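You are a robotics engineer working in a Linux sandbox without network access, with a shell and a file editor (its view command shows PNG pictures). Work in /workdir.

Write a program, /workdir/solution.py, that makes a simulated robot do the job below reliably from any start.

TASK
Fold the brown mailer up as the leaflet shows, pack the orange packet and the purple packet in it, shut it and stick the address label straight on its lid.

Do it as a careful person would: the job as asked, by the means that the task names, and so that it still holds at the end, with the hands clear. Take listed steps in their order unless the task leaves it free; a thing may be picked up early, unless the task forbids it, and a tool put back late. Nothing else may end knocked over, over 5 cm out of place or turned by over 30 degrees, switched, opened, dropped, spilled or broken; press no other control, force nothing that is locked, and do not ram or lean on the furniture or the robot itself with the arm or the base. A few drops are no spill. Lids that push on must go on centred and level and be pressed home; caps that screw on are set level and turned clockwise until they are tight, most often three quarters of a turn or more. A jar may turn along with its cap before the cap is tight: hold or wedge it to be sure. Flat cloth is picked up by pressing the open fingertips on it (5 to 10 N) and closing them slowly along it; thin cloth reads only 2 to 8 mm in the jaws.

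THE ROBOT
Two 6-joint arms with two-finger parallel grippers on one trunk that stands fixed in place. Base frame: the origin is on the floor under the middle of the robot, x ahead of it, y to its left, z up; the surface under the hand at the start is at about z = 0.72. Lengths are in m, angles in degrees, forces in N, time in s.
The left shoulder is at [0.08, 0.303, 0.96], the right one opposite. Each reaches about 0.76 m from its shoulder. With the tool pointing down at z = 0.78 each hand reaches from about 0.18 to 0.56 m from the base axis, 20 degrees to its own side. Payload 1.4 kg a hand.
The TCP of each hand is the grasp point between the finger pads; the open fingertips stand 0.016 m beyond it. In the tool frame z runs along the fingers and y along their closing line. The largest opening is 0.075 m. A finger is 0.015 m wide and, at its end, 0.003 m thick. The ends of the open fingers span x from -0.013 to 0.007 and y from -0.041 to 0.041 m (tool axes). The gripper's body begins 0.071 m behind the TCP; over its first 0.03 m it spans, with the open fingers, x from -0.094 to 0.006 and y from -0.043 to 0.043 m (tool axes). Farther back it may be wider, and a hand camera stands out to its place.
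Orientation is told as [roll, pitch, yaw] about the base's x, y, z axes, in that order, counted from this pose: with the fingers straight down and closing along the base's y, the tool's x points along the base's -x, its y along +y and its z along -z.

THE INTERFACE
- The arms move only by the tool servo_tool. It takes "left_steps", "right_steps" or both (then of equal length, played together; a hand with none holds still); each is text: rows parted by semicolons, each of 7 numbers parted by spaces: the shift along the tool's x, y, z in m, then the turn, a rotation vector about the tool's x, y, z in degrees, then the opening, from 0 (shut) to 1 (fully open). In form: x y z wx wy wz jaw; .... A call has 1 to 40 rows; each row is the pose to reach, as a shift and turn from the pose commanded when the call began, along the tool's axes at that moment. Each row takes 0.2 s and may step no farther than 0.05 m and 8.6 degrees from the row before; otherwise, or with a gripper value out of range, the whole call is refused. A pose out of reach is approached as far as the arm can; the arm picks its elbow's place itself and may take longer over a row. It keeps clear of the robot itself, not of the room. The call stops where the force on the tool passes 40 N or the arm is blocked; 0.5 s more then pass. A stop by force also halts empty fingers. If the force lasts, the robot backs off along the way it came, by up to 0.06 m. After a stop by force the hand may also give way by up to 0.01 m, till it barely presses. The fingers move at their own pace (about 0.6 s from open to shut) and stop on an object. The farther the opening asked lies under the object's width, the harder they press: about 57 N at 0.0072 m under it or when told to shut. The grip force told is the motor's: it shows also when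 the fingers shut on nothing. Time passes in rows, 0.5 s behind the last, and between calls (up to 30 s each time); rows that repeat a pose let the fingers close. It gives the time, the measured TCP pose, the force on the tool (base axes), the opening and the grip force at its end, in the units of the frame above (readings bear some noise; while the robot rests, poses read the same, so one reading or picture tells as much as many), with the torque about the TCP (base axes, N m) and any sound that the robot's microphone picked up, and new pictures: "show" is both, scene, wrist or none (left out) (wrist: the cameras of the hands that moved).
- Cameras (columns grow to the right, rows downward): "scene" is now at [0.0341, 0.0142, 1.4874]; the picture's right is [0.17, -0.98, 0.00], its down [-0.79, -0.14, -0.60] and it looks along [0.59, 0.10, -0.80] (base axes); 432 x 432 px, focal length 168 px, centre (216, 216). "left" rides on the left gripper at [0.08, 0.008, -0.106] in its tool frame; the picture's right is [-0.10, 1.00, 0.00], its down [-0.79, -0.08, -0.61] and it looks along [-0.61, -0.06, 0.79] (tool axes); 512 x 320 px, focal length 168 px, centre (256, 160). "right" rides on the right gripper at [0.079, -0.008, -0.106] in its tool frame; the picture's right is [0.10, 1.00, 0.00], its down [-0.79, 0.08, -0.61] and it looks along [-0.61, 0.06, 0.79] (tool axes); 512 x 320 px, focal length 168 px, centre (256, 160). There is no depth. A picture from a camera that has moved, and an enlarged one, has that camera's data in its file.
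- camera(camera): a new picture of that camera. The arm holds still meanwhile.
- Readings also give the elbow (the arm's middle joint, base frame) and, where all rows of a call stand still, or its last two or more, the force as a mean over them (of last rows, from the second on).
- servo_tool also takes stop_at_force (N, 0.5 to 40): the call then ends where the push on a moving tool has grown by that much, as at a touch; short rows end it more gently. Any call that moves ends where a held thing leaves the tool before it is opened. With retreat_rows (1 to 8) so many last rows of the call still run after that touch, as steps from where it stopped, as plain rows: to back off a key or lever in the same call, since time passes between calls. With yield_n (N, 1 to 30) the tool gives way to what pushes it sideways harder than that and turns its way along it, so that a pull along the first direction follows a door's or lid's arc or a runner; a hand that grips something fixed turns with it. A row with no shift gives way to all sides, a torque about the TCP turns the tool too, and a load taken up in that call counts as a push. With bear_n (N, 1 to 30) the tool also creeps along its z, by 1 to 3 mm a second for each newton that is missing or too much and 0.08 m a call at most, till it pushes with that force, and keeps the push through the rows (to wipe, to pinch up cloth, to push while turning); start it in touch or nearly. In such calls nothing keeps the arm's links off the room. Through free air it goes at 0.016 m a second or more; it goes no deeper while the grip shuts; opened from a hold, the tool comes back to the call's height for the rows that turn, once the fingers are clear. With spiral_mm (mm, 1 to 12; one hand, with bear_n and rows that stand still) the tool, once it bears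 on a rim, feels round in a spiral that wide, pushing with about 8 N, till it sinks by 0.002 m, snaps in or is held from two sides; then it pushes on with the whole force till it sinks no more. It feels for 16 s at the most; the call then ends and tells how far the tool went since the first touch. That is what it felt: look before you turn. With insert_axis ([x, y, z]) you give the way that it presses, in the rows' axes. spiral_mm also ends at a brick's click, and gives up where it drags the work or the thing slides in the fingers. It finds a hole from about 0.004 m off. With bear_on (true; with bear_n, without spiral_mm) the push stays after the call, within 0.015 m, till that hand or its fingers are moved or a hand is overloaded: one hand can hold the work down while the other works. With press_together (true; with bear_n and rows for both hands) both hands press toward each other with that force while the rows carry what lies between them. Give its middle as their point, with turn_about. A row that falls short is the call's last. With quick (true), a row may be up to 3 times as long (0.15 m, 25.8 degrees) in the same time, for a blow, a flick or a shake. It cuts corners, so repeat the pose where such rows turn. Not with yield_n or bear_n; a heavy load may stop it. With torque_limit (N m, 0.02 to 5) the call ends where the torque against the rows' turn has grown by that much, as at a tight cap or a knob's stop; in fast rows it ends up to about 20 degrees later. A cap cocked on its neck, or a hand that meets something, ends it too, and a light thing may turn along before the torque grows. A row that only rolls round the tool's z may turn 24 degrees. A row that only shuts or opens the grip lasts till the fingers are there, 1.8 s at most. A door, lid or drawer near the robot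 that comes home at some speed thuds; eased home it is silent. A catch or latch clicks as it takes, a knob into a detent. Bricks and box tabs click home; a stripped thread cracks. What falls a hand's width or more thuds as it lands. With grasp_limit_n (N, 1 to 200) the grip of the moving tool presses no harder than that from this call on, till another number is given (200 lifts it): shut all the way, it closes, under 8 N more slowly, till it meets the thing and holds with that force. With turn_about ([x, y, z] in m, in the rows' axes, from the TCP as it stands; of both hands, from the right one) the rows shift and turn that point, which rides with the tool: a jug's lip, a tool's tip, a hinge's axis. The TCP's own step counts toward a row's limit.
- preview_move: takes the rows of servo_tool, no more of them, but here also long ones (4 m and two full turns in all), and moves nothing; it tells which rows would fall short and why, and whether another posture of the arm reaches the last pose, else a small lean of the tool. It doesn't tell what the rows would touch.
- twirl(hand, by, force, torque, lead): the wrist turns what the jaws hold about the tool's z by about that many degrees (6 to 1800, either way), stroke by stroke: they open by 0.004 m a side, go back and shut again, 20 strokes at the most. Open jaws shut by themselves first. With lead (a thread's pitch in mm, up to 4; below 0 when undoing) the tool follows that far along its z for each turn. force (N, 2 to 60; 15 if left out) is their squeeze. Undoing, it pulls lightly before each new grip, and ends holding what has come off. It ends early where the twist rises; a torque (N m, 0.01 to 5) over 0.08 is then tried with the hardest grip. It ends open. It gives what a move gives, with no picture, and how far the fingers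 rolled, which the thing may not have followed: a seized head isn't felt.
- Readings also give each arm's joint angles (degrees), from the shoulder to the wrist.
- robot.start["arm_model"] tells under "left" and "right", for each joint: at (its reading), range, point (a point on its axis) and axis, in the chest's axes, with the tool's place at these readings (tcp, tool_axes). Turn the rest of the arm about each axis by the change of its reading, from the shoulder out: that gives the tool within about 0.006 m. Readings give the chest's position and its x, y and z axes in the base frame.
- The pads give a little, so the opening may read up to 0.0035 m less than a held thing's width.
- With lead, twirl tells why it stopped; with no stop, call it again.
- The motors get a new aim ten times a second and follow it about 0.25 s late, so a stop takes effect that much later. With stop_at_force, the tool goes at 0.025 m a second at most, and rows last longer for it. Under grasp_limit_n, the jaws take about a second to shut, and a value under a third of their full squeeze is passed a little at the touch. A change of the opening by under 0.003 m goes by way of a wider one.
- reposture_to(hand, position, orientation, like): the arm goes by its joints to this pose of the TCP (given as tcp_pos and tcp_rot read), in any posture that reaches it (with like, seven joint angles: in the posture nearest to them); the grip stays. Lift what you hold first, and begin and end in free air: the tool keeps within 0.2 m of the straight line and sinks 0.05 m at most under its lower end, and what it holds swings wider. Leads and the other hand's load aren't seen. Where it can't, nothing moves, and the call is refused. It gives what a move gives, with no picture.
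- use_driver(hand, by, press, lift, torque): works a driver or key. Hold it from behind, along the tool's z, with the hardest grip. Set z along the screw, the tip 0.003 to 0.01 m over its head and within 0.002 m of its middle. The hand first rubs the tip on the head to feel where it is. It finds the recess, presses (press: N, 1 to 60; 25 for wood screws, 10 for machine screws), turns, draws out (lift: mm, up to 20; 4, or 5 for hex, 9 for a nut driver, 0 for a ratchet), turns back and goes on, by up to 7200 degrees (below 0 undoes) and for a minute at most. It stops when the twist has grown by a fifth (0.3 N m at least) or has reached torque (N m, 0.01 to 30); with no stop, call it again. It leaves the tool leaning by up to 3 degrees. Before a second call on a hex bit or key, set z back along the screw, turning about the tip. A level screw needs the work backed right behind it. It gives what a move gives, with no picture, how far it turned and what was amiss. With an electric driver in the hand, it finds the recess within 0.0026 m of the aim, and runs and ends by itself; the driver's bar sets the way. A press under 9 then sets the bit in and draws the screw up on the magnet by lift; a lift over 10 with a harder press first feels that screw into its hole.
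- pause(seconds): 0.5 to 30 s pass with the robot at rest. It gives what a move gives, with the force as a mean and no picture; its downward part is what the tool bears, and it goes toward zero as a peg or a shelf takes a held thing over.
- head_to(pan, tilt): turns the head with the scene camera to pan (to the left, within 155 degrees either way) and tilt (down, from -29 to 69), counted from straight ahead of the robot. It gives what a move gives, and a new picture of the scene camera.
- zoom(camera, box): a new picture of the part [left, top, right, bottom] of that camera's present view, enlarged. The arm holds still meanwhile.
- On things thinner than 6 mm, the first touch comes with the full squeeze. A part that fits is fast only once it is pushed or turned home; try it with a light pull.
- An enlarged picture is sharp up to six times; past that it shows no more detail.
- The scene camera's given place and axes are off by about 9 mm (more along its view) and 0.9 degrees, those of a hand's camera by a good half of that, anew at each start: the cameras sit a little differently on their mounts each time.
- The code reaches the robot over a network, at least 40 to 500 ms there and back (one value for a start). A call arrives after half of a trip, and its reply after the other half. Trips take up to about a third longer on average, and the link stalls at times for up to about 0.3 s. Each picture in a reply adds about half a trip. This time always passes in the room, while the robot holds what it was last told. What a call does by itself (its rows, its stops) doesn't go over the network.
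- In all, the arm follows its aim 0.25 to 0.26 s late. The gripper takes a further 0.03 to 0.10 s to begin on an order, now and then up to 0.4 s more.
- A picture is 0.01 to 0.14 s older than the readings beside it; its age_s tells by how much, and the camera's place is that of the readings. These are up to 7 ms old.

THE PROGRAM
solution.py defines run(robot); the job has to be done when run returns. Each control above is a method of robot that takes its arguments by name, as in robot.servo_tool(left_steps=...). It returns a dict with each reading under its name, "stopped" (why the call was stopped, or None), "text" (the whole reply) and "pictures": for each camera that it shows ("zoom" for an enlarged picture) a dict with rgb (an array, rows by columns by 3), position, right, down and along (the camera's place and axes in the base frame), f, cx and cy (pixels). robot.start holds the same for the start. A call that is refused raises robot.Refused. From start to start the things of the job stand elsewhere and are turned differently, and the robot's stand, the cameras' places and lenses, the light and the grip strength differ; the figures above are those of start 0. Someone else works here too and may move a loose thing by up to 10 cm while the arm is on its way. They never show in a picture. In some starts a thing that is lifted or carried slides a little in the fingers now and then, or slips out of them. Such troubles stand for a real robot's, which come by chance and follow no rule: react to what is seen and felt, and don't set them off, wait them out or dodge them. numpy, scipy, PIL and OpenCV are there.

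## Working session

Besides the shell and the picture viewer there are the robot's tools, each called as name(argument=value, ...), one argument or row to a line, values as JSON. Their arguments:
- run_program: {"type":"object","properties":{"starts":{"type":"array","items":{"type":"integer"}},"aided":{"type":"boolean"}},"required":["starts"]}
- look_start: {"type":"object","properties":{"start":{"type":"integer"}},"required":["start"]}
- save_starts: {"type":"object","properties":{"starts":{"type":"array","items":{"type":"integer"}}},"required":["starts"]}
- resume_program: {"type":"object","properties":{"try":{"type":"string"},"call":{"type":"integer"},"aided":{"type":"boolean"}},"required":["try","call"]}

Start 0 reads:
time_s: 0.0
left_tcp_pos: [0.3956, 0.3661, 0.9361]
left_tcp_rot: [0.4, -0.2, -0.3]
left_wrist_force: [0.3, 0.2, 0.3]
left_ft_torque: [0.04, -0.03, 0.04]
left_grip_width: 0.0752
left_grip_force: 0.0
left_joint angles: [-9.7, 25.3, 0.0, 83.5, 70.9, 90.3, -10.0]
left_elbow: [0.1895, 0.3207, 1.2012]
right_tcp_pos: [0.3042, -0.3803, 0.959]
right_tcp_rot: [-0.5, 0.3, -0.3]
right_wrist_force: [0.1, -0.2, 0.1]
right_ft_torque: [-0.01, 0.01, -0.05]
right_grip_width: 0.075
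right_grip_force: 0.1
right_joint angles: [-15.3, 6.3, 0.0, 102.8, 71.1, 90.5, -15.0]
right_elbow: [0.1066, -0.3116, 1.2256]
chest position: [-0.0, 0.0, 0.9601]
chest axes: [[1.0, -0.0004, 0.0], [0.0004, 1.0, 0.0], [0.0, 0.0, 1.0]]
head pan, tilt: [10.1, 53.4]
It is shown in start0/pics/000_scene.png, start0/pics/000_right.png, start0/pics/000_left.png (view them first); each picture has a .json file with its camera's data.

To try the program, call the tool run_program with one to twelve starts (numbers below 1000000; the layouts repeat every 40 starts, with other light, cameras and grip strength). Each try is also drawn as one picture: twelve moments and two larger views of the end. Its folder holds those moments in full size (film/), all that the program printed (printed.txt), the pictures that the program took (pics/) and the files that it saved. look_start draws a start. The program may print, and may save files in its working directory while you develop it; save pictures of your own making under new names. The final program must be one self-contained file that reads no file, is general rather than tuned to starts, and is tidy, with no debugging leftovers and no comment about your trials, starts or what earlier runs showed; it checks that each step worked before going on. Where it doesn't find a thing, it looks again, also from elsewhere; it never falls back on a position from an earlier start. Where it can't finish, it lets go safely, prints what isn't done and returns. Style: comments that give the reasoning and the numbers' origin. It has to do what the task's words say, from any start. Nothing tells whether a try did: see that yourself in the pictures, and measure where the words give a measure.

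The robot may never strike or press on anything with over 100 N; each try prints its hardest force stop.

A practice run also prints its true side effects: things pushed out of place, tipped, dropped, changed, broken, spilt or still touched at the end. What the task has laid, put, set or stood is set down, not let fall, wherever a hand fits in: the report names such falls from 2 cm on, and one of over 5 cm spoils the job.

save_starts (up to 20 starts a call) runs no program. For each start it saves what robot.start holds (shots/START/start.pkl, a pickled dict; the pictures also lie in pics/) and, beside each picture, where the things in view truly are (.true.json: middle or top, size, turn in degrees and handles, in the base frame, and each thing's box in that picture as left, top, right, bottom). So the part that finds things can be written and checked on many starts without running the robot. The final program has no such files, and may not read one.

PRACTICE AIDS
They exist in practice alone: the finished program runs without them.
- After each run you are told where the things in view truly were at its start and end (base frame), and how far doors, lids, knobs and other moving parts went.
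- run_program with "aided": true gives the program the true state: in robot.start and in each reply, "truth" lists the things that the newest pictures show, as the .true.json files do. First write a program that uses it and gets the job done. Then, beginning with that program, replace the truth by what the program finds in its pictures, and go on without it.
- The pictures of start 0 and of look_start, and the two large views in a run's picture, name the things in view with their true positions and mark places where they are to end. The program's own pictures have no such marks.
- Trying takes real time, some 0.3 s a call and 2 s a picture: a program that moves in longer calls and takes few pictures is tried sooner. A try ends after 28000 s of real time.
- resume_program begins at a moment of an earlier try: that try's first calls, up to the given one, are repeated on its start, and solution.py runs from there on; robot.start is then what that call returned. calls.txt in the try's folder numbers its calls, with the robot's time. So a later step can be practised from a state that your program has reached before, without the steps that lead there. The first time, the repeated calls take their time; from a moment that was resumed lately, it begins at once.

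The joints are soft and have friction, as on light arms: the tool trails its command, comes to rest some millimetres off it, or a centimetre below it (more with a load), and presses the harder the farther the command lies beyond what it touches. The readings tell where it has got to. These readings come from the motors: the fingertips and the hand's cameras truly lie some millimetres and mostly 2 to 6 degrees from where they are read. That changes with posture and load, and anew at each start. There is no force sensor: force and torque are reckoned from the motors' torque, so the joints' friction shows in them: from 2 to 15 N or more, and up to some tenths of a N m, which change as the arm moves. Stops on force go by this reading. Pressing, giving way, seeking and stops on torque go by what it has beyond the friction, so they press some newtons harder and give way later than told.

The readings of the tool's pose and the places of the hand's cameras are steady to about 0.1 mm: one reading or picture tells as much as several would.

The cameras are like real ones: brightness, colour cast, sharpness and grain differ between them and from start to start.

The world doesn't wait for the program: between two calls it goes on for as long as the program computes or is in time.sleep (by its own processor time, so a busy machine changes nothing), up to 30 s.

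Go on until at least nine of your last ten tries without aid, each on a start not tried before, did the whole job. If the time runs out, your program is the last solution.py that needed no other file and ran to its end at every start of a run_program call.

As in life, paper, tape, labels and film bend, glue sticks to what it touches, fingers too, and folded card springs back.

```bash
cd /workdir; ls -laR . | head -50; cat start0/pics/*.json; nproc; free -g; python3 -V
```

```text
.:
total 16
drwxr-xr-x  4 agent agent 4096 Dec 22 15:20 .
drwxr-xr-x 22 root  root  4096 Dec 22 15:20 ..
drwxr-xr-x  2 agent agent 4096 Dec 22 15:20 pics
drwxr-xr-x  3 agent agent 4096 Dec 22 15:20 start0

./pics:
total 8
drwxr-xr-x 2 agent agent 4096 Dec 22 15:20 .
drwxr-xr-x 4 agent agent 4096 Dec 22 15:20 ..

./start0:
total 12
drwxr-xr-x 3 agent agent 4096 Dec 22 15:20 .
drwxr-xr-x 4 agent agent 4096 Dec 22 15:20 ..
drwxr-xr-x 2 agent agent 4096 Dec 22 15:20 pics

./start0/pics:
total 728
drwxr-xr-x 2 agent agent   4096 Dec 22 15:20 .
drwxr-xr-x 3 agent agent   4096 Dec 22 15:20 ..
-rw-r--r-- 1 agent agent    198 Jan  1  1970 000_left.json
-rw-r--r-- 1 agent agent 227132 Jan  1  1970 000_left.png
-rw-r--r-- 1 agent agent    197 Jan  1  1970 000_right.json
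-rw-r--r-- 1 agent agent 243502 Jan  1  1970 000_right.png
-rw-r--r-- 1 agent agent    198 Jan  1  1970 000_scene.json
-rw-r--r-- 1 agent agent 249243 Jan  1  1970 000_scene.png
{"position": [0.3147, 0.3733, 1.0416], "right": [0.1023, 0.9948, 0.006], "down": [0.7829, -0.0842, 0.6164], "along": [0.6137, -0.0584, -0.7874], "f": 167.7, "cx": 256.0, "cy": 160.0, "age_s": 0.047}{"position": [0.2254, -0.387, 1.0655], "right": [-0.093, 0.9957, -0.0084], "down": [0.7898, 0.079, 0.6082], "along": [0.6061, 0.0499, -0.7938], "f": 167.7, "cx": 256.0, "cy": 160.0, "age_s": 0.027}{"position": [0.0341, 0.0142, 1.4874], "right": [0.1743, -0.9847, 0.0], "down": [-0.7905, -0.1399, -0.5962], "along": [0.5871, 0.1039, -0.8028], "f": 167.7, "cx": 216.0, "cy": 216.0, "age_s": 0.045}2
               total        used        free      shared  buff/cache   available
Mem:               3           0           3           0           0           3
Swap:              0           0           0
Python 3.13.15
```

View /workdir/start0/pics/000_scene.png

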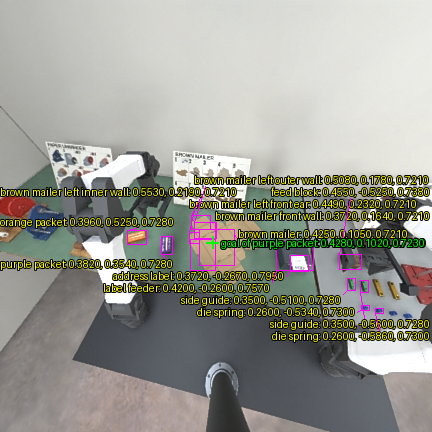

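View /workdir/start0/pics/000_right.png

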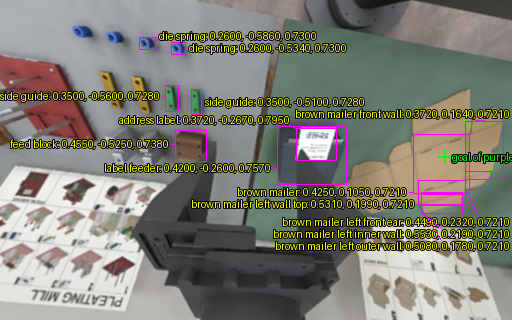

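View /workdir/start0/pics/000_left.png

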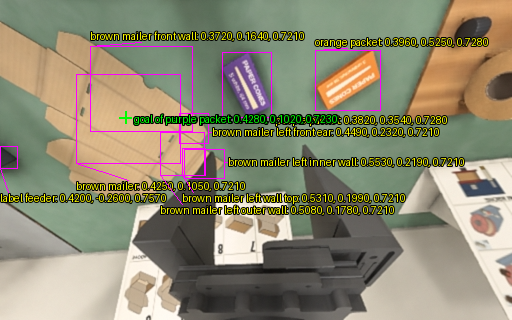

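save_starts(
  starts=[0,1,2,3,4,5,6,7,8,9,10,11,12,13,14,15,16,17,18,19],
)

```text
shots/0: start.pkl, pics/000_scene.true.json, pics/000_right.true.json, pics/000_left.true.json
shots/1: start.pkl, pics/000_scene.true.json, pics/000_right.true.json, pics/000_left.true.json
shots/2: start.pkl, pics/000_scene.true.json, pics/000_right.true.json, pics/000_left.true.json
shots/3: start.pkl, pics/000_scene.true.json, pics/000_right.true.json, pics/000_left.true.json
shots/4: start.pkl, pics/000_scene.true.json, pics/000_right.true.json, pics/000_left.true.json
shots/5: start.pkl, pics/000_scene.true.json, pics/000_right.true.json, pics/000_left.true.json
shots/6: start.pkl, pics/000_scene.true.json, pics/000_right.true.json, pics/000_left.true.json
shots/7: start.pkl, pics/000_scene.true.json, pics/000_right.true.json, pics/000_left.true.json
shots/8: start.pkl, pics/000_scene.true.json, pics/000_right.true.json, pics/000_left.true.json
shots/9: start.pkl, pics/000_scene.true.json, pics/000_right.true.json, pics/000_left.true.json
shots/10: start.pkl, pics/000_scene.true.json, pics/000_right.true.json, pics/000_left.true.json
shots/11: start.pkl, pics/000_scene.true.json, pics/000_right.true.json, pics/000_left.true.json
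shots/12: start.pkl, pics/000_scene.true.json, pics/000_right.true.json, pics/000_left.true.json
shots/13: start.pkl, pics/000_scene.true.json, pics/000_right.true.json, pics/000_left.true.json
shots/14: start.pkl, pics/000_scene.true.json, pics/000_right.true.json, pics/000_left.true.json
shots/15: start.pkl, pics/000_scene.true.json, pics/000_right.true.json, pics/000_left.true.json
shots/16: start.pkl, pics/000_scene.true.json, pics/000_right.true.json, pics/000_left.true.json
shots/17: start.pkl, pics/000_scene.true.json, pics/000_right.true.json, pics/000_left.true.json
shots/18: start.pkl, pics/000_scene.true.json, pics/000_right.true.json, pics/000_left.true.json
shots/19: start.pkl, pics/000_scene.true.json, pics/000_right.true.json, pics/000_left.true.json
```

```bash
cd /workdir; ls -R shots/0; for f in shots/0/pics/*.true.json; do echo $f; cat $f; echo; done; python3 -c "
import pickle
d=pickle.load(open('shots/0/start.pkl','rb'))
for k,v in d.items():
    if k!='pictures': print(k,':',v)
print({k:{a:(b if a!='rgb' else b.shape) for a,b in v.items()} for k,v in d['pictures'].items()})
"; pip list 2>/dev/null
```

```text
shots/0:
pics
start.pkl

shots/0/pics:
000_left.json
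000_left.png
000_left.true.json
000_right.json
000_right.png
000_right.true.json
000_scene.json
000_scene.png
000_scene.true.json
shots/0/pics/000_left.true.json
{"time_s": 0.0, "things": [{"name": "brown mailer", "centre": [0.425, 0.105, 0.721], "size": [0.166, 0.105, 0.003], "yaw": -138.0, "tilt": 0, "foot_top_z": [0.72, 0.723], "box": [76, 74, 180, 163]}, {"name": "orange packet", "centre": [0.396, 0.525, 0.728], "size": [0.092, 0.048, 0.016], "yaw": -61.0, "tilt": 0, "foot_top_z": [0.72, 0.736], "box": [315, 50, 380, 110]}, {"name": "brown mailer inside", "top": [0.428, 0.102, 0.723], "size": [0.122, 0.078], "yaw": -138.0}, {"name": "purple packet", "centre": [0.382, 0.354, 0.728], "size": [0.092, 0.048, 0.016], "yaw": 18.0, "tilt": 0, "foot_top_z": [0.72, 0.736], "box": [222, 52, 271, 117]}, {"name": "address label", "centre": [0.372, -0.267, 0.795], "size": [0.06, 0.07, 0.0], "yaw": -81.0, "tilt": 0, "foot_top_z": [0.795, 0.796]}, {"name": "brown mailer left front ear", "centre": [0.449, 0.232, 0.721], "handles": [[0.465, 0.24, 0.721]], "moves": "turns", "axis": [0.66, -0.75, 0.0], "pivot": [0.431, 0.218, 0.721], "now": -0.0, "shut_open": [90.0, 0.0], "box": [179, 113, 208, 143]}, {"name": "label feeder", "centre": [0.42, -0.26, 0.757], "size": [0.12, 0.118, 0.075], "yaw": -81.0, "tilt": 0, "foot_top_z": [0.72, 0.795], "box": [0, 146, 17, 168]}, {"name": "side guide", "centre": [0.35, -0.51, 0.728], "size": [0.012, 0.046, 0.016], "yaw": -90.0, "tilt": 0, "foot_top_z": [0.72, 0.736]}, {"name": "die spring", "centre": [0.26, -0.534, 0.73], "size": [0.015, 0.015, 0.02], "yaw": -90.0, "tilt": 0, "foot_top_z": [0.72, 0.74]}, {"name": "side guide", "centre": [0.35, -0.56, 0.728], "size": [0.012, 0.046, 0.016], "yaw": -90.0, "tilt": 0, "foot_top_z": [0.72, 0.736]}, {"name":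 "brown mailer front wall", "centre": [0.372, 0.164, 0.721], "moves": "turns", "axis": [0.75, 0.66, 0.0], "pivot": [0.39, 0.144, 0.721], "now": 0.0, "shut_open": [90.0, 0.0], "box": [90, 46, 192, 131]}, {"name": "brown mailer left wall top", "centre": [0.531, 0.199, 0.721], "moves": "turns", "axis": [0.66, -0.75, 0.0], "pivot": [0.528, 0.197, 0.721], "now": 0.0, "shut_open": [90.0, 0.0], "box": [182, 148, 205, 175]}, {"name": "feed block", "centre": [0.455, -0.525, 0.738], "size": [0.058, 0.056, 0.036], "yaw": -90.0, "tilt": 0, "foot_top_z": [0.72, 0.756]}, {"name": "brown mailer left inner wall", "centre": [0.553, 0.219, 0.721], "handles": [[0.568, 0.232, 0.721]], "moves": "turns", "axis": [0.66, -0.75, 0.0], "pivot": [0.533, 0.201, 0.721], "now": 0.0, "shut_open": [90.0, 0.0], "box": [184, 149, 224, 178]}, {"name": "brown mailer left outer wall", "centre": [0.508, 0.178, 0.721], "moves": "turns", "axis": [0.66, -0.75, 0.0], "pivot": [0.487, 0.16, 0.721], "now": -0.0, "shut_open": [90.0, 0.0], "box": [160, 132, 204, 175]}, {"name": "die spring", "centre": [0.26, -0.586, 0.73], "size": [0.015, 0.015, 0.02], "yaw": -90.0, "tilt": 0, "foot_top_z": [0.72, 0.74]}]}
shots/0/pics/000_right.true.json
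{"time_s": 0.0, "things": [{"name": "brown mailer", "centre": [0.425, 0.105, 0.721], "size": [0.166, 0.105, 0.003], "yaw": -138.0, "tilt": 0, "foot_top_z": [0.72, 0.723], "box": [413, 134, 469, 193]}, {"name": "orange packet", "centre": [0.396, 0.525, 0.728], "size": [0.092, 0.048, 0.016], "yaw": -61.0, "tilt": 0, "foot_top_z": [0.72, 0.736]}, {"name": "brown mailer inside", "top": [0.428, 0.102, 0.723], "size": [0.122, 0.078], "yaw": -138.0}, {"name": "purple packet", "centre": [0.382, 0.354, 0.728], "size": [0.092, 0.048, 0.016], "yaw": 18.0, "tilt": 0, "foot_top_z": [0.72, 0.736]}, {"name": "address label", "centre": [0.372, -0.267, 0.795], "size": [0.06, 0.07, 0.0], "yaw": -81.0, "tilt": 0, "foot_top_z": [0.795, 0.796], "box": [296, 128, 336, 160]}, {"name": "brown mailer left front ear", "centre": [0.449, 0.232, 0.721], "handles": [[0.465, 0.24, 0.721]], "moves": "turns", "axis": [0.66, -0.75, 0.0], "pivot": [0.431, 0.218, 0.721], "now": -0.0, "shut_open": [90.0, 0.0], "box": [465, 171, 491, 189]}, {"name": "label feeder", "centre": [0.42, -0.26, 0.757], "size": [0.12, 0.118, 0.075], "yaw": -81.0, "tilt": 0, "foot_top_z": [0.72, 0.795], "box": [277, 126, 346, 184]}, {"name": "side guide", "centre": [0.35, -0.51, 0.728], "size": [0.012, 0.046, 0.016], "yaw": -90.0, "tilt": 0, "foot_top_z": [0.72, 0.736], "box": [191, 89, 201, 114]}, {"name": "die spring", "centre": [0.26, -0.534, 0.73], "size": [0.015, 0.015, 0.02], "yaw": -90.0, "tilt": 0, "foot_top_z": [0.72, 0.74], "box": [171, 42, 185, 54]}, {"name": "side guide", "centre": [0.35, -0.56, 0.728], "size": [0.012, 0.046, 0.016], "yaw": -90.0, "tilt": 0, "foot_top_z": [0.72, 0.736], "box": [165, 85, 178, 111]}, {"name": "brown mailer front wall", "centre": [0.372, 0.164, 0.721], "moves": "turns", "axis": [0.75, 0.66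, 0.0], "pivot": [0.39, 0.144, 0.721], "now": 0.0, "shut_open": [90.0, 0.0], "box": [465, 121, 503, 179]}, {"name": "brown mailer left wall top", "centre": [0.531, 0.199, 0.721], "moves": "turns", "axis": [0.66, -0.75, 0.0], "pivot": [0.528, 0.197, 0.721], "now": 0.0, "shut_open": [90.0, 0.0], "box": [421, 192, 462, 205]}, {"name": "feed block", "centre": [0.455, -0.525, 0.738], "size": [0.058, 0.056, 0.036], "yaw": -90.0, "tilt": 0, "foot_top_z": [0.72, 0.756], "box": [175, 130, 206, 161]}, {"name": "brown mailer left inner wall", "centre": [0.553, 0.219, 0.721], "handles": [[0.568, 0.232, 0.721]], "moves": "turns", "axis": [0.66, -0.75, 0.0], "pivot": [0.533, 0.201, 0.721], "now": 0.0, "shut_open": [90.0, 0.0], "box": [421, 194, 462, 213]}, {"name": "brown mailer left outer wall", "centre": [0.508, 0.178, 0.721], "moves": "turns", "axis": [0.66, -0.75, 0.0], "pivot": [0.487, 0.16, 0.721], "now": -0.0, "shut_open": [90.0, 0.0], "box": [418, 180, 465, 204]}, {"name": "die spring", "centre": [0.26, -0.586, 0.73], "size": [0.015, 0.015, 0.02], "yaw": -90.0, "tilt": 0, "foot_top_z": [0.72, 0.74], "box": [139, 37, 155, 49]}]}
shots/0/pics/000_scene.true.json
{"time_s": 0.0, "things": [{"name": "brown mailer", "centre": [0.425, 0.105, 0.721], "size": [0.166, 0.105, 0.003], "yaw": -138.0, "tilt": 0, "foot_top_z": [0.72, 0.723], "box": [199, 229, 234, 265]}, {"name": "orange packet", "centre": [0.396, 0.525, 0.728], "size": [0.092, 0.048, 0.016], "yaw": -61.0, "tilt": 0, "foot_top_z": [0.72, 0.736], "box": [127, 230, 146, 244]}, {"name": "brown mailer inside", "top": [0.428, 0.102, 0.723], "size": [0.122, 0.078], "yaw": -138.0}, {"name": "purple packet", "centre": [0.382, 0.354, 0.728], "size": [0.092, 0.048, 0.016], "yaw": 18.0, "tilt": 0, "foot_top_z": [0.72, 0.736], "box": [161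, 236, 172, 254]}, {"name": "address label", "centre": [0.372, -0.267, 0.795], "size": [0.06, 0.07, 0.0], "yaw": -81.0, "tilt": 0, "foot_top_z": [0.795, 0.796], "box": [290, 255, 308, 271]}, {"name": "brown mailer left front ear", "centre": [0.449, 0.232, 0.721], "handles": [[0.465, 0.24, 0.721]], "moves": "turns", "axis": [0.66, -0.75, 0.0], "pivot": [0.431, 0.218, 0.721], "now": -0.0, "shut_open": [90.0, 0.0], "box": [189, 232, 199, 243]}, {"name": "label feeder", "centre": [0.42, -0.26, 0.757], "size": [0.12, 0.118, 0.075], "yaw": -81.0, "tilt": 0, "foot_top_z": [0.72, 0.795], "box": [276, 241, 313, 270]}, {"name": "side guide", "centre": [0.35, -0.51, 0.728], "size": [0.012, 0.046, 0.016], "yaw": -90.0, "tilt": 0, "foot_top_z": [0.72, 0.736], "box": [347, 278, 355, 290]}, {"name": "die spring", "centre": [0.26, -0.534, 0.73], "size": [0.015, 0.015, 0.02], "yaw": -90.0, "tilt": 0, "foot_top_z": [0.72, 0.74], "box": [361, 305, 369, 310]}, {"name": "side guide", "centre": [0.35, -0.56, 0.728], "size": [0.012, 0.046, 0.016], "yaw": -90.0, "tilt": 0, "foot_top_z": [0.72, 0.736], "box": [360, 280, 368, 292]}, {"name": "brown mailer front wall", "centre": [0.372, 0.164, 0.721], "moves": "turns", "axis": [0.75, 0.66, 0.0], "pivot": [0.39, 0.144, 0.721], "now": 0.0, "shut_open": [90.0, 0.0], "box": [190, 239, 215, 270]}, {"name": "brown mailer left wall top", "centre": [0.531, 0.199, 0.721], "moves": "turns", "axis": [0.66, -0.75, 0.0], "pivot": [0.528, 0.197, 0.721], "now": 0.0, "shut_open": [90.0, 0.0]}, {"name": "feed block", "centre": [0.455, -0.525, 0.738], "size": [0.058, 0.056, 0.036], "yaw": -90.0, "tilt": 0, "foot_top_z": [0.72, 0.756], "box": [339, 254, 361, 269]}, {"name": "brown mailer left inner wall", "centre": [0.553, 0.219, 0.721], "handles": [[0.568, 0.232, 0.721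]], "moves": "turns", "axis": [0.66, -0.75, 0.0], "pivot": [0.533, 0.201, 0.721], "now": 0.0, "shut_open": [90.0, 0.0], "box": [191, 215, 210, 229]}, {"name": "brown mailer left outer wall", "centre": [0.508, 0.178, 0.721], "moves": "turns", "axis": [0.66, -0.75, 0.0], "pivot": [0.487, 0.16, 0.721], "now": -0.0, "shut_open": [90.0, 0.0], "box": [194, 222, 216, 238]}, {"name": "die spring", "centre": [0.26, -0.586, 0.73], "size": [0.015, 0.015, 0.02], "yaw": -90.0, "tilt": 0, "foot_top_z": [0.72, 0.74], "box": [375, 308, 383, 313]}]}
stopped : None
text : time_s: 0.0
left_tcp_pos: [0.3956, 0.3661, 0.9361]
left_tcp_rot: [0.4, -0.2, -0.3]
left_wrist_force: [0.3, 0.2, 0.3]
left_ft_torque: [0.04, -0.03, 0.04]
left_grip_width: 0.0752
left_grip_force: 0.0
left_joint angles: [-9.7, 25.3, 0.0, 83.5, 70.9, 90.3, -10.0]
left_elbow: [0.1895, 0.3207, 1.2012]
right_tcp_pos: [0.3042, -0.3803, 0.959]
right_tcp_rot: [-0.5, 0.3, -0.3]
right_wrist_force: [0.1, -0.2, 0.1]
right_ft_torque: [-0.01, 0.01, -0.05]
right_grip_width: 0.075
right_grip_force: 0.1
right_joint angles: [-15.3, 6.3, 0.0, 102.8, 71.1, 90.5, -15.0]
right_elbow: [0.1066, -0.3116, 1.2256]
chest position: [-0.0, 0.0, 0.9601]
chest axes: [[1.0, -0.0004, 0.0], [0.0004, 1.0, 0.0], [0.0, 0.0, 1.0]]
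head pan, tilt: [10.1, 53.4]
time_s : 0.0
left_tcp_pos : [0.3956, 0.3661, 0.9361]
left_tcp_rot : [0.4, -0.2, -0.3]
left_wrist_force : [0.3, 0.2, 0.3]
left_ft_torque : [0.04, -0.03, 0.04]
left_grip_width : 0.0752
left_grip_force : 0.0
left_joint angles : [-9.7, 25.3, 0.0, 83.5, 70.9, 90.3, -10.0]
left_elbow : [0.1895, 0.3207, 1.2012]
right_tcp_pos : [0.3042, -0.3803, 0.959]
right_tcp_rot : [-0.5, 0.3, -0.3]
right_wrist_force : [0.1, -0.2, 0.1]
right_ft_torque : [-0.01, 0.01, -0.05]
right_grip_width : 0.075
right_grip_force : 0.1
right_joint angles : [-15.3, 6.3, 0.0, 102.8, 71.1, 90.5, -15.0]
right_elbow : [0.1066, -0.3116, 1.2256]
chest position : [-0.0, 0.0, 0.9601]
chest axes : [[1.0, -0.0004, 0.0], [0.0004, 1.0, 0.0], [0.0, 0.0, 1.0]]
head pan, tilt : [10.1, 53.4]
arm_model : {'left': {'at': [-9.72, 25.26, 0.0, 83.55, 70.89, 90.31, -10.01], 'range': [[-148.0, 173.0], [-88.0, 118.0], [0.0, 0.0], [2.0, 175.0], [-88.0, 88.0], [2.0, 178.0], [-118.0, 118.0]], 'point': [[0.06, 0.3, -0.0409], [0.0797, 0.3034, 0.0], [0.0797, 0.3034, 0.0], [0.1907, 0.3224, 0.2388], [0.4384, 0.3648, 0.2166], [0.4777, 0.3715, 0.1428], [0.4389, 0.3651, 0.1073]], 'axis': [[0.0, 0.0, -1.0], [-0.1688, 0.9857, 0.0], [0.0, 0.0, 0.0], [-0.1688, 0.9857, 0.0], [-0.1688, 0.9857, 0.0], [0.9856, 0.1688, 0.0053], [-0.0043, -0.0062, 1.0]], 'slides': [False, False, False, False, False, False, False], 'tcp': [0.3955, 0.3661, -0.0239], 'tool_axes': [[-1.0, 0.0051, -0.0043], [0.005, 1.0, 0.0062], [0.0043, 0.0062, -1.0]]}, 'right': {'at': [-15.27, 6.34, 0.0, 102.78, 71.08, 90.53, -15.01], 'range': [[-148.0, 173.0], [-88.0, 118.0], [0.0, 0.0], [2.0, 175.0], [-88.0, 88.0], [2.0, 178.0], [-118.0, 118.0]], 'point': [[0.06, -0.3, -0.0409], [0.0793, -0.3052, 0.0], [0.0793, -0.3052, 0.0], [0.1074, -0.3129, 0.2624], [0.3497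, -0.3791, 0.2388], [0.3876, -0.3894, 0.1647], [0.3492, -0.3793, 0.1295]], 'axis': [[0.0, 0.0, 1.0], [0.2634, 0.9647, 0.0], [0.0, 0.0, 0.0], [0.2634, 0.9647, 0.0], [0.2634, 0.9647, 0.0], [-0.9647, 0.2634, 0.0035], [-0.0058, -0.008, -1.0]], 'slides': [False, False, False, False, False, False, False], 'tcp': [0.3045, -0.3802, -0.0012], 'tool_axes': [[-1.0, 0.0045, 0.0058], [0.0045, 1.0, -0.008], [-0.0058, -0.008, -1.0]]}}
{'scene': {'position': array([0.0341, 0.0142, 1.4874]), 'right': array([ 0.1743, -0.9847,  0.    ]), 'down': array([-0.7905, -0.1399, -0.5962]), 'along': array([ 0.5871,  0.1039, -0.8028]), 'f': 167.7, 'cx': 216.0, 'cy': 216.0, 'age_s': 0.045, 'rgb': (432, 432, 3)}, 'right': {'position': array([ 0.2254, -0.387 ,  1.0655]), 'right': array([-0.093 ,  0.9957, -0.0084]), 'down': array([0.7898, 0.079 , 0.6082]), 'along': array([ 0.6061,  0.0499, -0.7938]), 'f': 167.7, 'cx': 256.0, 'cy': 160.0, 'age_s': 0.027, 'rgb': (320, 512, 3)}, 'left': {'position': array([0.3147, 0.3733, 1.0416]), 'right': array([0.1023, 0.9948, 0.006 ]), 'down': array([ 0.7829, -0.0842,  0.6164]), 'along': array([ 0.6137, -0.0584, -0.7874]), 'f': 167.7, 'cx': 256.0, 'cy': 160.0, 'age_s': 0.047, 'rgb': (320, 512, 3)}}
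```

save_starts(
  starts=[20,21,22,23,24,25,26,27,28,29,30,31,32,33,34,35,36,37,38,39],
)

```text
shots/20: start.pkl, pics/000_scene.true.json, pics/000_right.true.json, pics/000_left.true.json
shots/21: start.pkl, pics/000_scene.true.json, pics/000_right.true.json, pics/000_left.true.json
shots/22: start.pkl, pics/000_scene.true.json, pics/000_right.true.json, pics/000_left.true.json
shots/23: start.pkl, pics/000_scene.true.json, pics/000_right.true.json, pics/000_left.true.json
shots/24: start.pkl, pics/000_scene.true.json, pics/000_right.true.json, pics/000_left.true.json
shots/25: start.pkl, pics/000_scene.true.json, pics/000_right.true.json, pics/000_left.true.json
shots/26: start.pkl, pics/000_scene.true.json, pics/000_right.true.json, pics/000_left.true.json
shots/27: start.pkl, pics/000_scene.true.json, pics/000_right.true.json, pics/000_left.true.json
shots/28: start.pkl, pics/000_scene.true.json, pics/000_right.true.json, pics/000_left.true.json
shots/29: start.pkl, pics/000_scene.true.json, pics/000_right.true.json, pics/000_left.true.json
shots/30: start.pkl, pics/000_scene.true.json, pics/000_right.true.json, pics/000_left.true.json
shots/31: start.pkl, pics/000_scene.true.json, pics/000_right.true.json, pics/000_left.true.json
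shots/32: start.pkl, pics/000_scene.true.json, pics/000_right.true.json, pics/000_left.true.json
shots/33: start.pkl, pics/000_scene.true.json, pics/000_right.true.json, pics/000_left.true.json
shots/34: start.pkl, pics/000_scene.true.json, pics/000_right.true.json, pics/000_left.true.json
shots/35: start.pkl, pics/000_scene.true.json, pics/000_right.true.json, pics/000_left.true.json
shots/36: start.pkl, pics/000_scene.true.json, pics/000_right.true.json, pics/000_left.true.json
shots/37: start.pkl, pics/000_scene.true.json, pics/000_right.true.json, pics/000_left.true.json
shots/38: start.pkl, pics/000_scene.true.json, pics/000_right.true.json, pics/000_left.true.json
shots/39: start.pkl, pics/000_scene.true.json, pics/000_right.true.json, pics/000_left.true.json
```

```bash
cd /workdir; cat > /tmp/a.py <<'E'
import json,pickle,numpy as np
from PIL import Image
ims=[]
for s in range(40):
    T={}
    for c in ['scene','left','right']:
        for t in json.load(open(f'shots/{s}/pics/000_{c}.true.json'))['things']: T[t['name']]=t
    d=pickle.load(open(f'shots/{s}/start.pkl','rb'))
    def f(n):
        t=T.get(n)
        return '-' if not t else f"{t['centre']} y{t['yaw']} {t['size']}"
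    print(s,'M',f('brown mailer'),'| O',f('orange packet'),'| P',f('purple packet'),'| L',f('address label'),'| F',f('label feeder'))
    print('    ',[n for n in T if not n.startswith('brown mailer') and n not in('orange packet','purple packet','address label','label feeder')], d['head pan, tilt'], d['chest position'])
    ims.append(d['pictures']['scene']['rgb'][120:340,30:410])
for k in range(2):
    rows=[np.hstack(ims[k*20+i*4:k*20+i*4+4]) for i in range(5)]
    Image.fromarray(np.vstack(rows)).save(f'/tmp/all{k}.png')
E
python3 /tmp/a.py; python3 -c "import mujoco" ; python3 -c "import matplotlib; print('mpl')"; python3 -c "import cv2,scipy;print(cv2.__version__,scipy.__version__)"; which gcc g++ cc
```

```text
0 M [0.425, 0.105, 0.721] y-138.0 [0.166, 0.105, 0.003] | O [0.396, 0.525, 0.728] y-61.0 [0.092, 0.048, 0.016] | P [0.382, 0.354, 0.728] y18.0 [0.092, 0.048, 0.016] | L [0.372, -0.267, 0.795] y-81.0 [0.06, 0.07, 0.0] | F [0.42, -0.26, 0.757] y-81.0 [0.12, 0.118, 0.075]
     ['side guide', 'die spring', 'feed block'] [10.1, 53.4] [-0.0, 0.0, 0.9601]
1 M [0.414, -0.024, 0.721] y-91.0 [0.166, 0.105, 0.003] | O [0.505, 0.259, 0.728] y54.0 [0.092, 0.048, 0.016] | P [0.601, 0.2, 0.728] y85.0 [0.092, 0.048, 0.016] | L [0.459, -0.368, 0.795] y-84.0 [0.06, 0.07, 0.0] | F -
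     ['pin cap', 'wooden hub', 'axle cap', 'bobbin cradle'] [-7.2, 50.6] [-0.0001, -0.0002, 0.96]
2 M [0.384, -0.038, 0.721] y55.0 [0.166, 0.105, 0.003] | O [0.4, 0.294, 0.728] y25.0 [0.092, 0.048, 0.016] | P [0.611, 0.237, 0.728] y-175.0 [0.092, 0.048, 0.016] | L [0.361, -0.4, 0.795] y-65.0 [0.06, 0.07, 0.0] | F -
     [] [-7.4, 61.5] [-0.0001, 0.0002, 0.96]
3 M [0.45, -0.208, 0.721] y12.0 [0.166, 0.105, 0.003] | O [0.48, 0.285, 0.728] y177.0 [0.092, 0.048, 0.016] | P [0.553, 0.083, 0.728] y143.0 [0.092, 0.048, 0.016] | L [0.468, -0.42, 0.795] y-90.0 [0.06, 0.07, 0.0] | F -
     ['axle cap', 'pin cap', 'paper bobbin', 'wooden hub', 'bobbin cradle'] [-5.4, 58.4] [0.0001, 0.0001, 0.96]
4 M [0.482, 0.138, 0.721] y153.0 [0.166, 0.105, 0.003] | O [0.371, 0.377, 0.728] y-80.0 [0.092, 0.048, 0.016] | P [0.54, 0.371, 0.728] y140.0 [0.092, 0.048, 0.016] | L [0.551, -0.284, 0.795] y-58.0 [0.06, 0.07, 0.0] | F -
     ['pin cap', 'wooden hub', 'axle cap', 'bobbin cradle'] [7.7, 63.7] [0.0, 0.0, 0.96]
5 M [0.425, 0.038, 0.721] y-88.0 [0.166, 0.105, 0.003] | O [0.342, 0.403, 0.728] y167.0 [0.092, 0.048, 0.016] | P [0.547, 0.32, 0.728] y10.0 [0.092, 0.048, 0.016] | L [0.346, -0.329, 0.795] y-65.0 [0.06, 0.07, 0.0] | F [0.39, -0.309, 0.757] y-65.0 [0.12, 0.118, 0.075]
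     [] [2.0, 60.4] [0.0001, -0.0, 0.9599]
6 M [0.409, 0.051, 0.721] y177.0 [0.166, 0.105, 0.003] | O [0.338, 0.323, 0.728] y137.0 [0.092, 0.048, 0.016] | P [0.56, 0.264, 0.728] y38.0 [0.092, 0.048, 0.016] | L [0.495, -0.254, 0.795] y-83.0 [0.06, 0.07, 0.0] | F -
     [] [7.6, 60.2] [0.0001, -0.0001, 0.96]
7 M [0.349, -0.099, 0.721] y-102.0 [0.166, 0.105, 0.003] | O [0.34, 0.253, 0.728] y-144.0 [0.092, 0.048, 0.016] | P [0.603, 0.149, 0.728] y100.0 [0.092, 0.048, 0.016] | L [0.411, -0.373, 0.795] y-103.0 [0.06, 0.07, 0.0] | F [0.458, -0.384, 0.757] y-103.0 [0.12, 0.118, 0.075]
     [] [-6.0, 61.2] [-0.0001, -0.0001, 0.96]
8 M [0.436, 0.087, 0.721] y-118.0 [0.166, 0.105, 0.003] | O [0.392, 0.325, 0.728] y73.0 [0.092, 0.048, 0.016] | P [0.534, 0.403, 0.728] y55.0 [0.092, 0.048, 0.016] | L [0.558, -0.336, 0.795] y-88.0 [0.06, 0.07, 0.0] | F -
     [] [4.1, 58.3] [0.0, -0.0002, 0.9601]
9 M [0.529, 0.116, 0.721] y66.0 [0.166, 0.105, 0.003] | O [0.358, 0.354, 0.728] y150.0 [0.092, 0.048, 0.016] | P [0.515, 0.419, 0.728] y177.0 [0.092, 0.048, 0.016] | L [0.429, -0.28, 0.795] y-101.0 [0.06, 0.07, 0.0] | F -
     [] [2.6, 60.3] [0.0002, -0.0, 0.9601]
10 M [0.441, 0.053, 0.721] y97.0 [0.166, 0.105, 0.003] | O [0.443, 0.347, 0.728] y-180.0 [0.092, 0.048, 0.016] | P [0.589, 0.345, 0.728] y-81.0 [0.092, 0.048, 0.016] | L [0.399, -0.322, 0.795] y-67.0 [0.06, 0.07, 0.0] | F -
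     [] [-3.1, 53.7] [-0.0001, -0.0001, 0.9601]
11 M [0.381, 0.195, 0.721] y-105.0 [0.166, 0.105, 0.003] | O [0.262, 0.349, 0.728] y-152.0 [0.092, 0.048, 0.016] | P [0.554, 0.339, 0.728] y84.0 [0.092, 0.048, 0.016] | L [0.343, -0.269, 0.795] y-105.0 [0.06, 0.07, 0.0] | F -
     [] [6.3, 62.5] [0.0001, 0.0001, 0.96]
12 M [0.454, -0.031, 0.721] y33.0 [0.166, 0.105, 0.003] | O [0.355, 0.31, 0.728] y-37.0 [0.092, 0.048, 0.016] | P [0.492, 0.3, 0.728] y-68.0 [0.092, 0.048, 0.016] | L [0.44, -0.312, 0.795] y-61.0 [0.06, 0.07, 0.0] | F [0.482, -0.289, 0.757] y-61.0 [0.12, 0.118, 0.075]
     [] [-2.0, 61.0] [-0.0, -0.0001, 0.9599]
13 M [0.344, -0.01, 0.721] y-70.0 [0.166, 0.105, 0.003] | O [0.4, 0.353, 0.728] y-8.0 [0.092, 0.048, 0.016] | P [0.435, 0.238, 0.728] y-112.0 [0.092, 0.048, 0.016] | L [0.508, -0.332, 0.795] y-69.0 [0.06, 0.07, 0.0] | F -
     [] [0.5, 62.7] [0.0001, 0.0, 0.9601]
14 M [0.465, 0.026, 0.721] y-77.0 [0.166, 0.105, 0.003] | O [0.438, 0.325, 0.728] y-102.0 [0.092, 0.048, 0.016] | P [0.619, 0.279, 0.728] y6.0 [0.092, 0.048, 0.016] | L [0.515, -0.308, 0.795] y-69.0 [0.06, 0.07, 0.0] | F -
     ['pin cap', 'axle cap', 'wooden hub', 'bobbin cradle'] [0.9, 48.7] [-0.0, -0.0002, 0.9601]
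15 M [0.384, 0.036, 0.721] y-71.0 [0.166, 0.105, 0.003] | O [0.352, 0.317, 0.728] y-67.0 [0.092, 0.048, 0.016] | P [0.449, 0.335, 0.728] y91.0 [0.092, 0.048, 0.016] | L [0.383, -0.289, 0.795] y-116.0 [0.06, 0.07, 0.0] | F [0.426, -0.31, 0.757] y-116.0 [0.12, 0.118, 0.075]
     ['die spring', 'side guide'] [1.7, 64.6] [-0.0002, -0.0, 0.9602]
16 M [0.436, 0.038, 0.721] y-109.0 [0.166, 0.105, 0.003] | O [0.446, 0.305, 0.728] y-179.0 [0.092, 0.048, 0.016] | P [0.652, 0.266, 0.728] y-162.0 [0.092, 0.048, 0.016] | L [0.491, -0.339, 0.795] y-67.0 [0.06, 0.07, 0.0] | F -
     ['pin cap', 'wooden hub', 'axle cap'] [-3.8, 59.6] [0.0, -0.0, 0.9599]
17 M [0.335, -0.021, 0.721] y-108.0 [0.166, 0.105, 0.003] | O [0.264, 0.206, 0.728] y83.0 [0.092, 0.048, 0.016] | P [0.361, 0.287, 0.728] y-130.0 [0.092, 0.048, 0.016] | L [0.292, -0.333, 0.795] y-57.0 [0.06, 0.07, 0.0] | F -
     [] [-6.0, 66.0] [0.0, 0.0, 0.9602]
18 M [0.363, -0.038, 0.721] y-59.0 [0.166, 0.105, 0.003] | O [0.452, 0.246, 0.728] y162.0 [0.092, 0.048, 0.016] | P [0.609, 0.259, 0.728] y72.0 [0.092, 0.048, 0.016] | L [0.343, -0.341, 0.795] y-67.0 [0.06, 0.07, 0.0] | F -
     ['pin cap', 'axle cap', 'wooden hub'] [-13.6, 57.2] [-0.0001, -0.0, 0.96]
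19 M [0.528, 0.09, 0.721] y123.0 [0.166, 0.105, 0.003] | O [0.692, 0.199, 0.728] y155.0 [0.092, 0.048, 0.016] | P [0.624, 0.329, 0.728] y163.0 [0.092, 0.048, 0.016] | L [0.464, -0.233, 0.795] y-91.0 [0.06, 0.07, 0.0] | F [0.512, -0.234, 0.757] y-91.0 [0.12, 0.118, 0.075]
     [] [2.8, 54.7] [-0.0001, -0.0001, 0.9601]
20 M [0.439, -0.009, 0.721] y-97.0 [0.166, 0.105, 0.003] | O [0.381, 0.242, 0.728] y-114.0 [0.092, 0.048, 0.016] | P [0.612, 0.164, 0.728] y-21.0 [0.092, 0.048, 0.016] | L [0.555, -0.336, 0.795] y-105.0 [0.06, 0.07, 0.0] | F -
     [] [-0.4, 58.4] [-0.0001, -0.0, 0.9598]
21 M [0.485, 0.009, 0.721] y-85.0 [0.166, 0.105, 0.003] | O [0.417, 0.356, 0.728] y116.0 [0.092, 0.048, 0.016] | P [0.666, 0.241, 0.728] y-150.0 [0.092, 0.048, 0.016] | L [0.463, -0.273, 0.795] y-94.0 [0.06, 0.07, 0.0] | F -
     [] [7.2, 54.7] [0.0001, 0.0001, 0.96]
22 M [0.427, -0.106, 0.721] y-19.0 [0.166, 0.105, 0.003] | O [0.515, 0.342, 0.728] y-21.0 [0.092, 0.048, 0.016] | P [0.359, 0.213, 0.728] y-128.0 [0.092, 0.048, 0.016] | L [0.569, -0.327, 0.795] y-63.0 [0.06, 0.07, 0.0] | F -
     [] [-3.5, 59.9] [-0.0001, 0.0, 0.96]
23 M [0.433, 0.009, 0.721] y106.0 [0.166, 0.105, 0.003] | O [0.628, 0.418, 0.728] y123.0 [0.092, 0.048, 0.016] | P [0.482, 0.415, 0.728] y-111.0 [0.092, 0.048, 0.016] | L [0.406, -0.289, 0.795] y-93.0 [0.06, 0.07, 0.0] | F [0.454, -0.292, 0.757] y-93.0 [0.12, 0.118, 0.075]
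     ['die spring', 'side guide', 'feed block', 'pressure bar', 'pin cap', 'slotted cheek'] [1.4, 67.8] [-0.0, 0.0001, 0.9599]
24 M [0.433, -0.056, 0.721] y10.0 [0.166, 0.105, 0.003] | O [0.445, 0.303, 0.728] y131.0 [0.092, 0.048, 0.016] | P [0.596, 0.128, 0.728] y154.0 [0.092, 0.048, 0.016] | L [0.338, -0.422, 0.795] y-67.0 [0.06, 0.07, 0.0] | F -
     [] [-10.0, 59.6] [0.0001, 0.0, 0.9599]
25 M [0.375, -0.019, 0.721] y-14.0 [0.166, 0.105, 0.003] | O [0.558, 0.291, 0.728] y-128.0 [0.092, 0.048, 0.016] | P [0.275, 0.292, 0.728] y-151.0 [0.092, 0.048, 0.016] | L [0.332, -0.317, 0.795] y-61.0 [0.06, 0.07, 0.0] | F -
     [] [1.5, 55.5] [0.0001, 0.0, 0.9599]
26 M [0.487, 0.09, 0.721] y57.0 [0.166, 0.105, 0.003] | O [0.573, 0.487, 0.728] y-154.0 [0.092, 0.048, 0.016] | P [0.446, 0.356, 0.728] y130.0 [0.092, 0.048, 0.016] | L [0.558, -0.204, 0.795] y-104.0 [0.06, 0.07, 0.0] | F -
     [] [11.8, 57.4] [-0.0001, -0.0, 0.96]
27 M [0.343, 0.047, 0.721] y-159.0 [0.166, 0.105, 0.003] | O [0.349, 0.325, 0.728] y180.0 [0.092, 0.048, 0.016] | P [0.565, 0.293, 0.728] y-71.0 [0.092, 0.048, 0.016] | L [0.371, -0.349, 0.795] y-81.0 [0.06, 0.07, 0.0] | F -
     [] [-3.6, 55.3] [-0.0001, -0.0001, 0.9599]
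28 M [0.392, 0.026, 0.721] y-84.0 [0.166, 0.105, 0.003] | O [0.443, 0.39, 0.728] y49.0 [0.092, 0.048, 0.016] | P [0.504, 0.242, 0.728] y-173.0 [0.092, 0.048, 0.016] | L [0.443, -0.29, 0.795] y-108.0 [0.06, 0.07, 0.0] | F [0.489, -0.304, 0.757] y-108.0 [0.12, 0.118, 0.075]
     ['side guide', 'die spring', 'feed block', 'pressure bar'] [1.2, 66.9] [0.0001, -0.0001, 0.9599]
29 M [0.331, -0.037, 0.721] y-89.0 [0.166, 0.105, 0.003] | O [0.526, 0.288, 0.728] y-117.0 [0.092, 0.048, 0.016] | P [0.527, 0.165, 0.728] y88.0 [0.092, 0.048, 0.016] | L [0.391, -0.297, 0.795] y-75.0 [0.06, 0.07, 0.0] | F [0.438, -0.284, 0.757] y-75.0 [0.12, 0.118, 0.075]
     ['pin cap', 'axle cap', 'wooden hub'] [-1.2, 59.0] [-0.0, -0.0001, 0.96]
30 M [0.374, 0.039, 0.721] y-118.0 [0.166, 0.105, 0.003] | O [0.335, 0.299, 0.728] y-177.0 [0.092, 0.048, 0.016] | P [0.612, 0.179, 0.728] y-99.0 [0.092, 0.048, 0.016] | L [0.57, -0.25, 0.795] y-84.0 [0.06, 0.07, 0.0] | F -
     [] [4.1, 60.7] [-0.0001, 0.0002, 0.9601]
31 M [0.432, -0.136, 0.721] y-20.0 [0.166, 0.105, 0.003] | O [0.371, 0.169, 0.728] y65.0 [0.092, 0.048, 0.016] | P [0.45, 0.282, 0.728] y154.0 [0.092, 0.048, 0.016] | L [0.468, -0.475, 0.795] y-66.0 [0.06, 0.07, 0.0] | F -
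     [] [-10.5, 60.8] [-0.0001, -0.0, 0.9599]
32 M [0.435, -0.135, 0.721] y-41.0 [0.166, 0.105, 0.003] | O [0.465, 0.209, 0.728] y-73.0 [0.092, 0.048, 0.016] | P [0.335, 0.337, 0.728] y-135.0 [0.092, 0.048, 0.016] | L [0.379, -0.369, 0.795] y-84.0 [0.06, 0.07, 0.0] | F [0.427, -0.364, 0.757] y-84.0 [0.12, 0.118, 0.075]
     [] [-1.7, 63.3] [-0.0001, -0.0, 0.96]
33 M [0.355, -0.185, 0.721] y34.0 [0.166, 0.105, 0.003] | O [0.398, 0.129, 0.728] y166.0 [0.092, 0.048, 0.016] | P [0.557, 0.116, 0.728] y-31.0 [0.092, 0.048, 0.016] | L [0.36, -0.419, 0.795] y-95.0 [0.06, 0.07, 0.0] | F -
     [] [-19.1, 62.3] [0.0001, 0.0001, 0.96]
34 M [0.456, 0.007, 0.721] y66.0 [0.166, 0.105, 0.003] | O [0.388, 0.357, 0.728] y-136.0 [0.092, 0.048, 0.016] | P [0.57, 0.307, 0.728] y-14.0 [0.092, 0.048, 0.016] | L [0.462, -0.234, 0.795] y-81.0 [0.06, 0.07, 0.0] | F -
     [] [14.8, 62.5] [0.0, 0.0, 0.9602]
35 M [0.282, -0.069, 0.721] y-97.0 [0.166, 0.105, 0.003] | O [0.357, 0.332, 0.728] y-141.0 [0.092, 0.048, 0.016] | P [0.57, 0.173, 0.728] y79.0 [0.092, 0.048, 0.016] | L [0.402, -0.418, 0.795] y-79.0 [0.06, 0.07, 0.0] | F -
     [] [-4.4, 64.0] [-0.0001, -0.0, 0.96]
36 M [0.39, 0.114, 0.721] y-97.0 [0.166, 0.105, 0.003] | O [0.367, 0.425, 0.728] y56.0 [0.092, 0.048, 0.016] | P [0.506, 0.352, 0.728] y-88.0 [0.092, 0.048, 0.016] | L [0.57, -0.181, 0.795] y-98.0 [0.06, 0.07, 0.0] | F -
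     [] [16.1, 60.5] [-0.0002, 0.0002, 0.9602]
37 M [0.382, -0.053, 0.721] y-100.0 [0.166, 0.105, 0.003] | O [0.535, 0.165, 0.728] y84.0 [0.092, 0.048, 0.016] | P [0.47, 0.357, 0.728] y17.0 [0.092, 0.048, 0.016] | L [0.448, -0.366, 0.795] y-100.0 [0.06, 0.07, 0.0] | F -
     [] [-2.6, 61.9] [0.0002, -0.0001, 0.9598]
38 M [0.428, 0.094, 0.721] y-116.0 [0.166, 0.105, 0.003] | O [0.383, 0.398, 0.728] y163.0 [0.092, 0.048, 0.016] | P [0.609, 0.335, 0.728] y-42.0 [0.092, 0.048, 0.016] | L [0.471, -0.259, 0.795] y-56.0 [0.06, 0.07, 0.0] | F -
     [] [6.7, 58.2] [0.0001, -0.0001, 0.96]
39 M [0.503, 0.014, 0.721] y150.0 [0.166, 0.105, 0.003] | O [0.399, 0.351, 0.728] y-102.0 [0.092, 0.048, 0.016] | P [0.501, 0.295, 0.728] y-44.0 [0.092, 0.048, 0.016] | L [0.548, -0.329, 0.795] y-114.0 [0.06, 0.07, 0.0] | F -
     ['die spring', 'side guide'] [0.2, 59.1] [-0.0001, 0.0001, 0.96]
4.12.0 1.16.1Traceback (most recent call last):
  File "<string>", line 1, in <module>
    import matplotlib; print('mpl')
    ^^^^^^^^^^^^^^^^^
ModuleNotFoundError: No module named 'matplotlib'
which: no gcc in (/usr/local/sbin:/usr/local/bin:/usr/sbin:/usr/bin:/sbin:/bin)
which: no g++ in (/usr/local/sbin:/usr/local/bin:/usr/sbin:/usr/bin:/sbin:/bin)
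which: no cc in (/usr/local/sbin:/usr/local/bin:/usr/sbin:/usr/bin:/sbin:/bin)
```

View /tmp/all0.png

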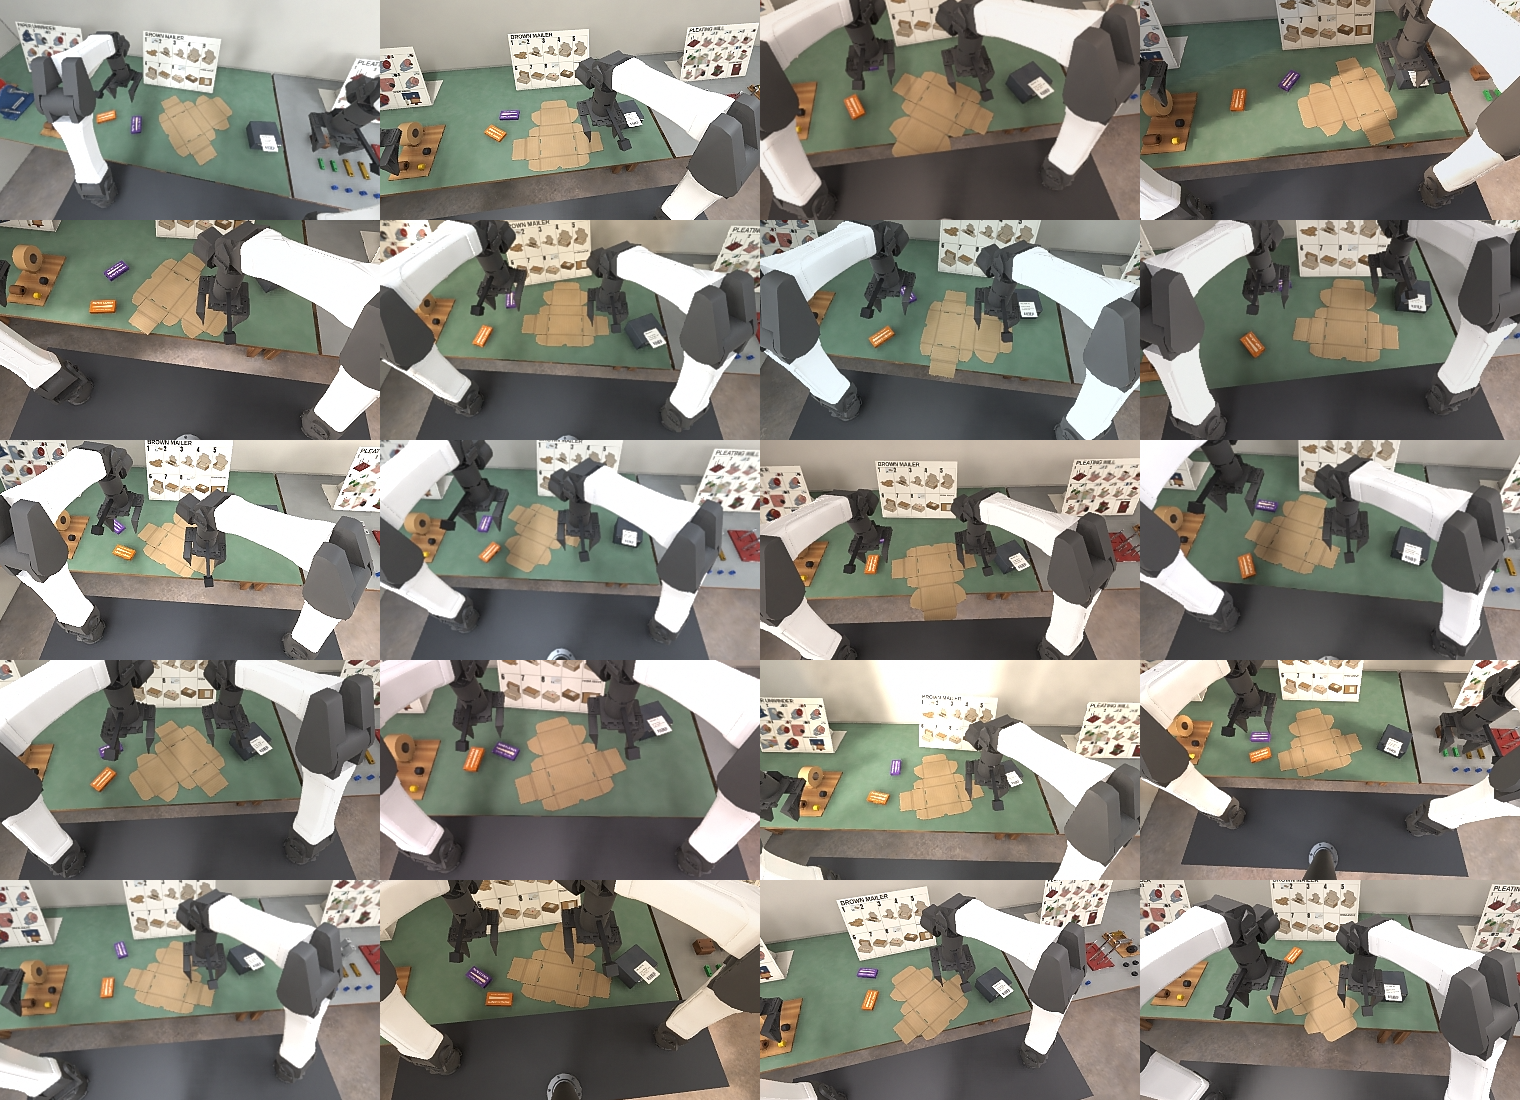

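```bash
cd /workdir; python3 -c "import mujoco; print(mujoco.__version__)"; cat > solution.py <<'E'
import numpy as np, json
def run(robot):
    print(json.dumps(robot.start.get('truth')))
    for box in ([170,148,256,218],[170,150,215,185],[205,152,255,188],[170,180,215,212],[203,180,253,216],[180,208,268,282],[268,232,320,280]):
        r=robot.zoom(camera='scene',box=box)
        print(r['text'])
        print({k:v for k,v in r['pictures']['zoom'].items() if k!='rgb'}, r['pictures']['zoom']['rgb'].shape)
        print(json.dumps(r.get('truth')))
    r=robot.zoom(camera='left',box=[0,10,240,200])
    print(json.dumps(r.get('truth')))
    r=robot.zoom(camera='right',box=[260,110,360,190])
    print(json.dumps(r.get('truth')))
E
```

```text
3.10.0
```

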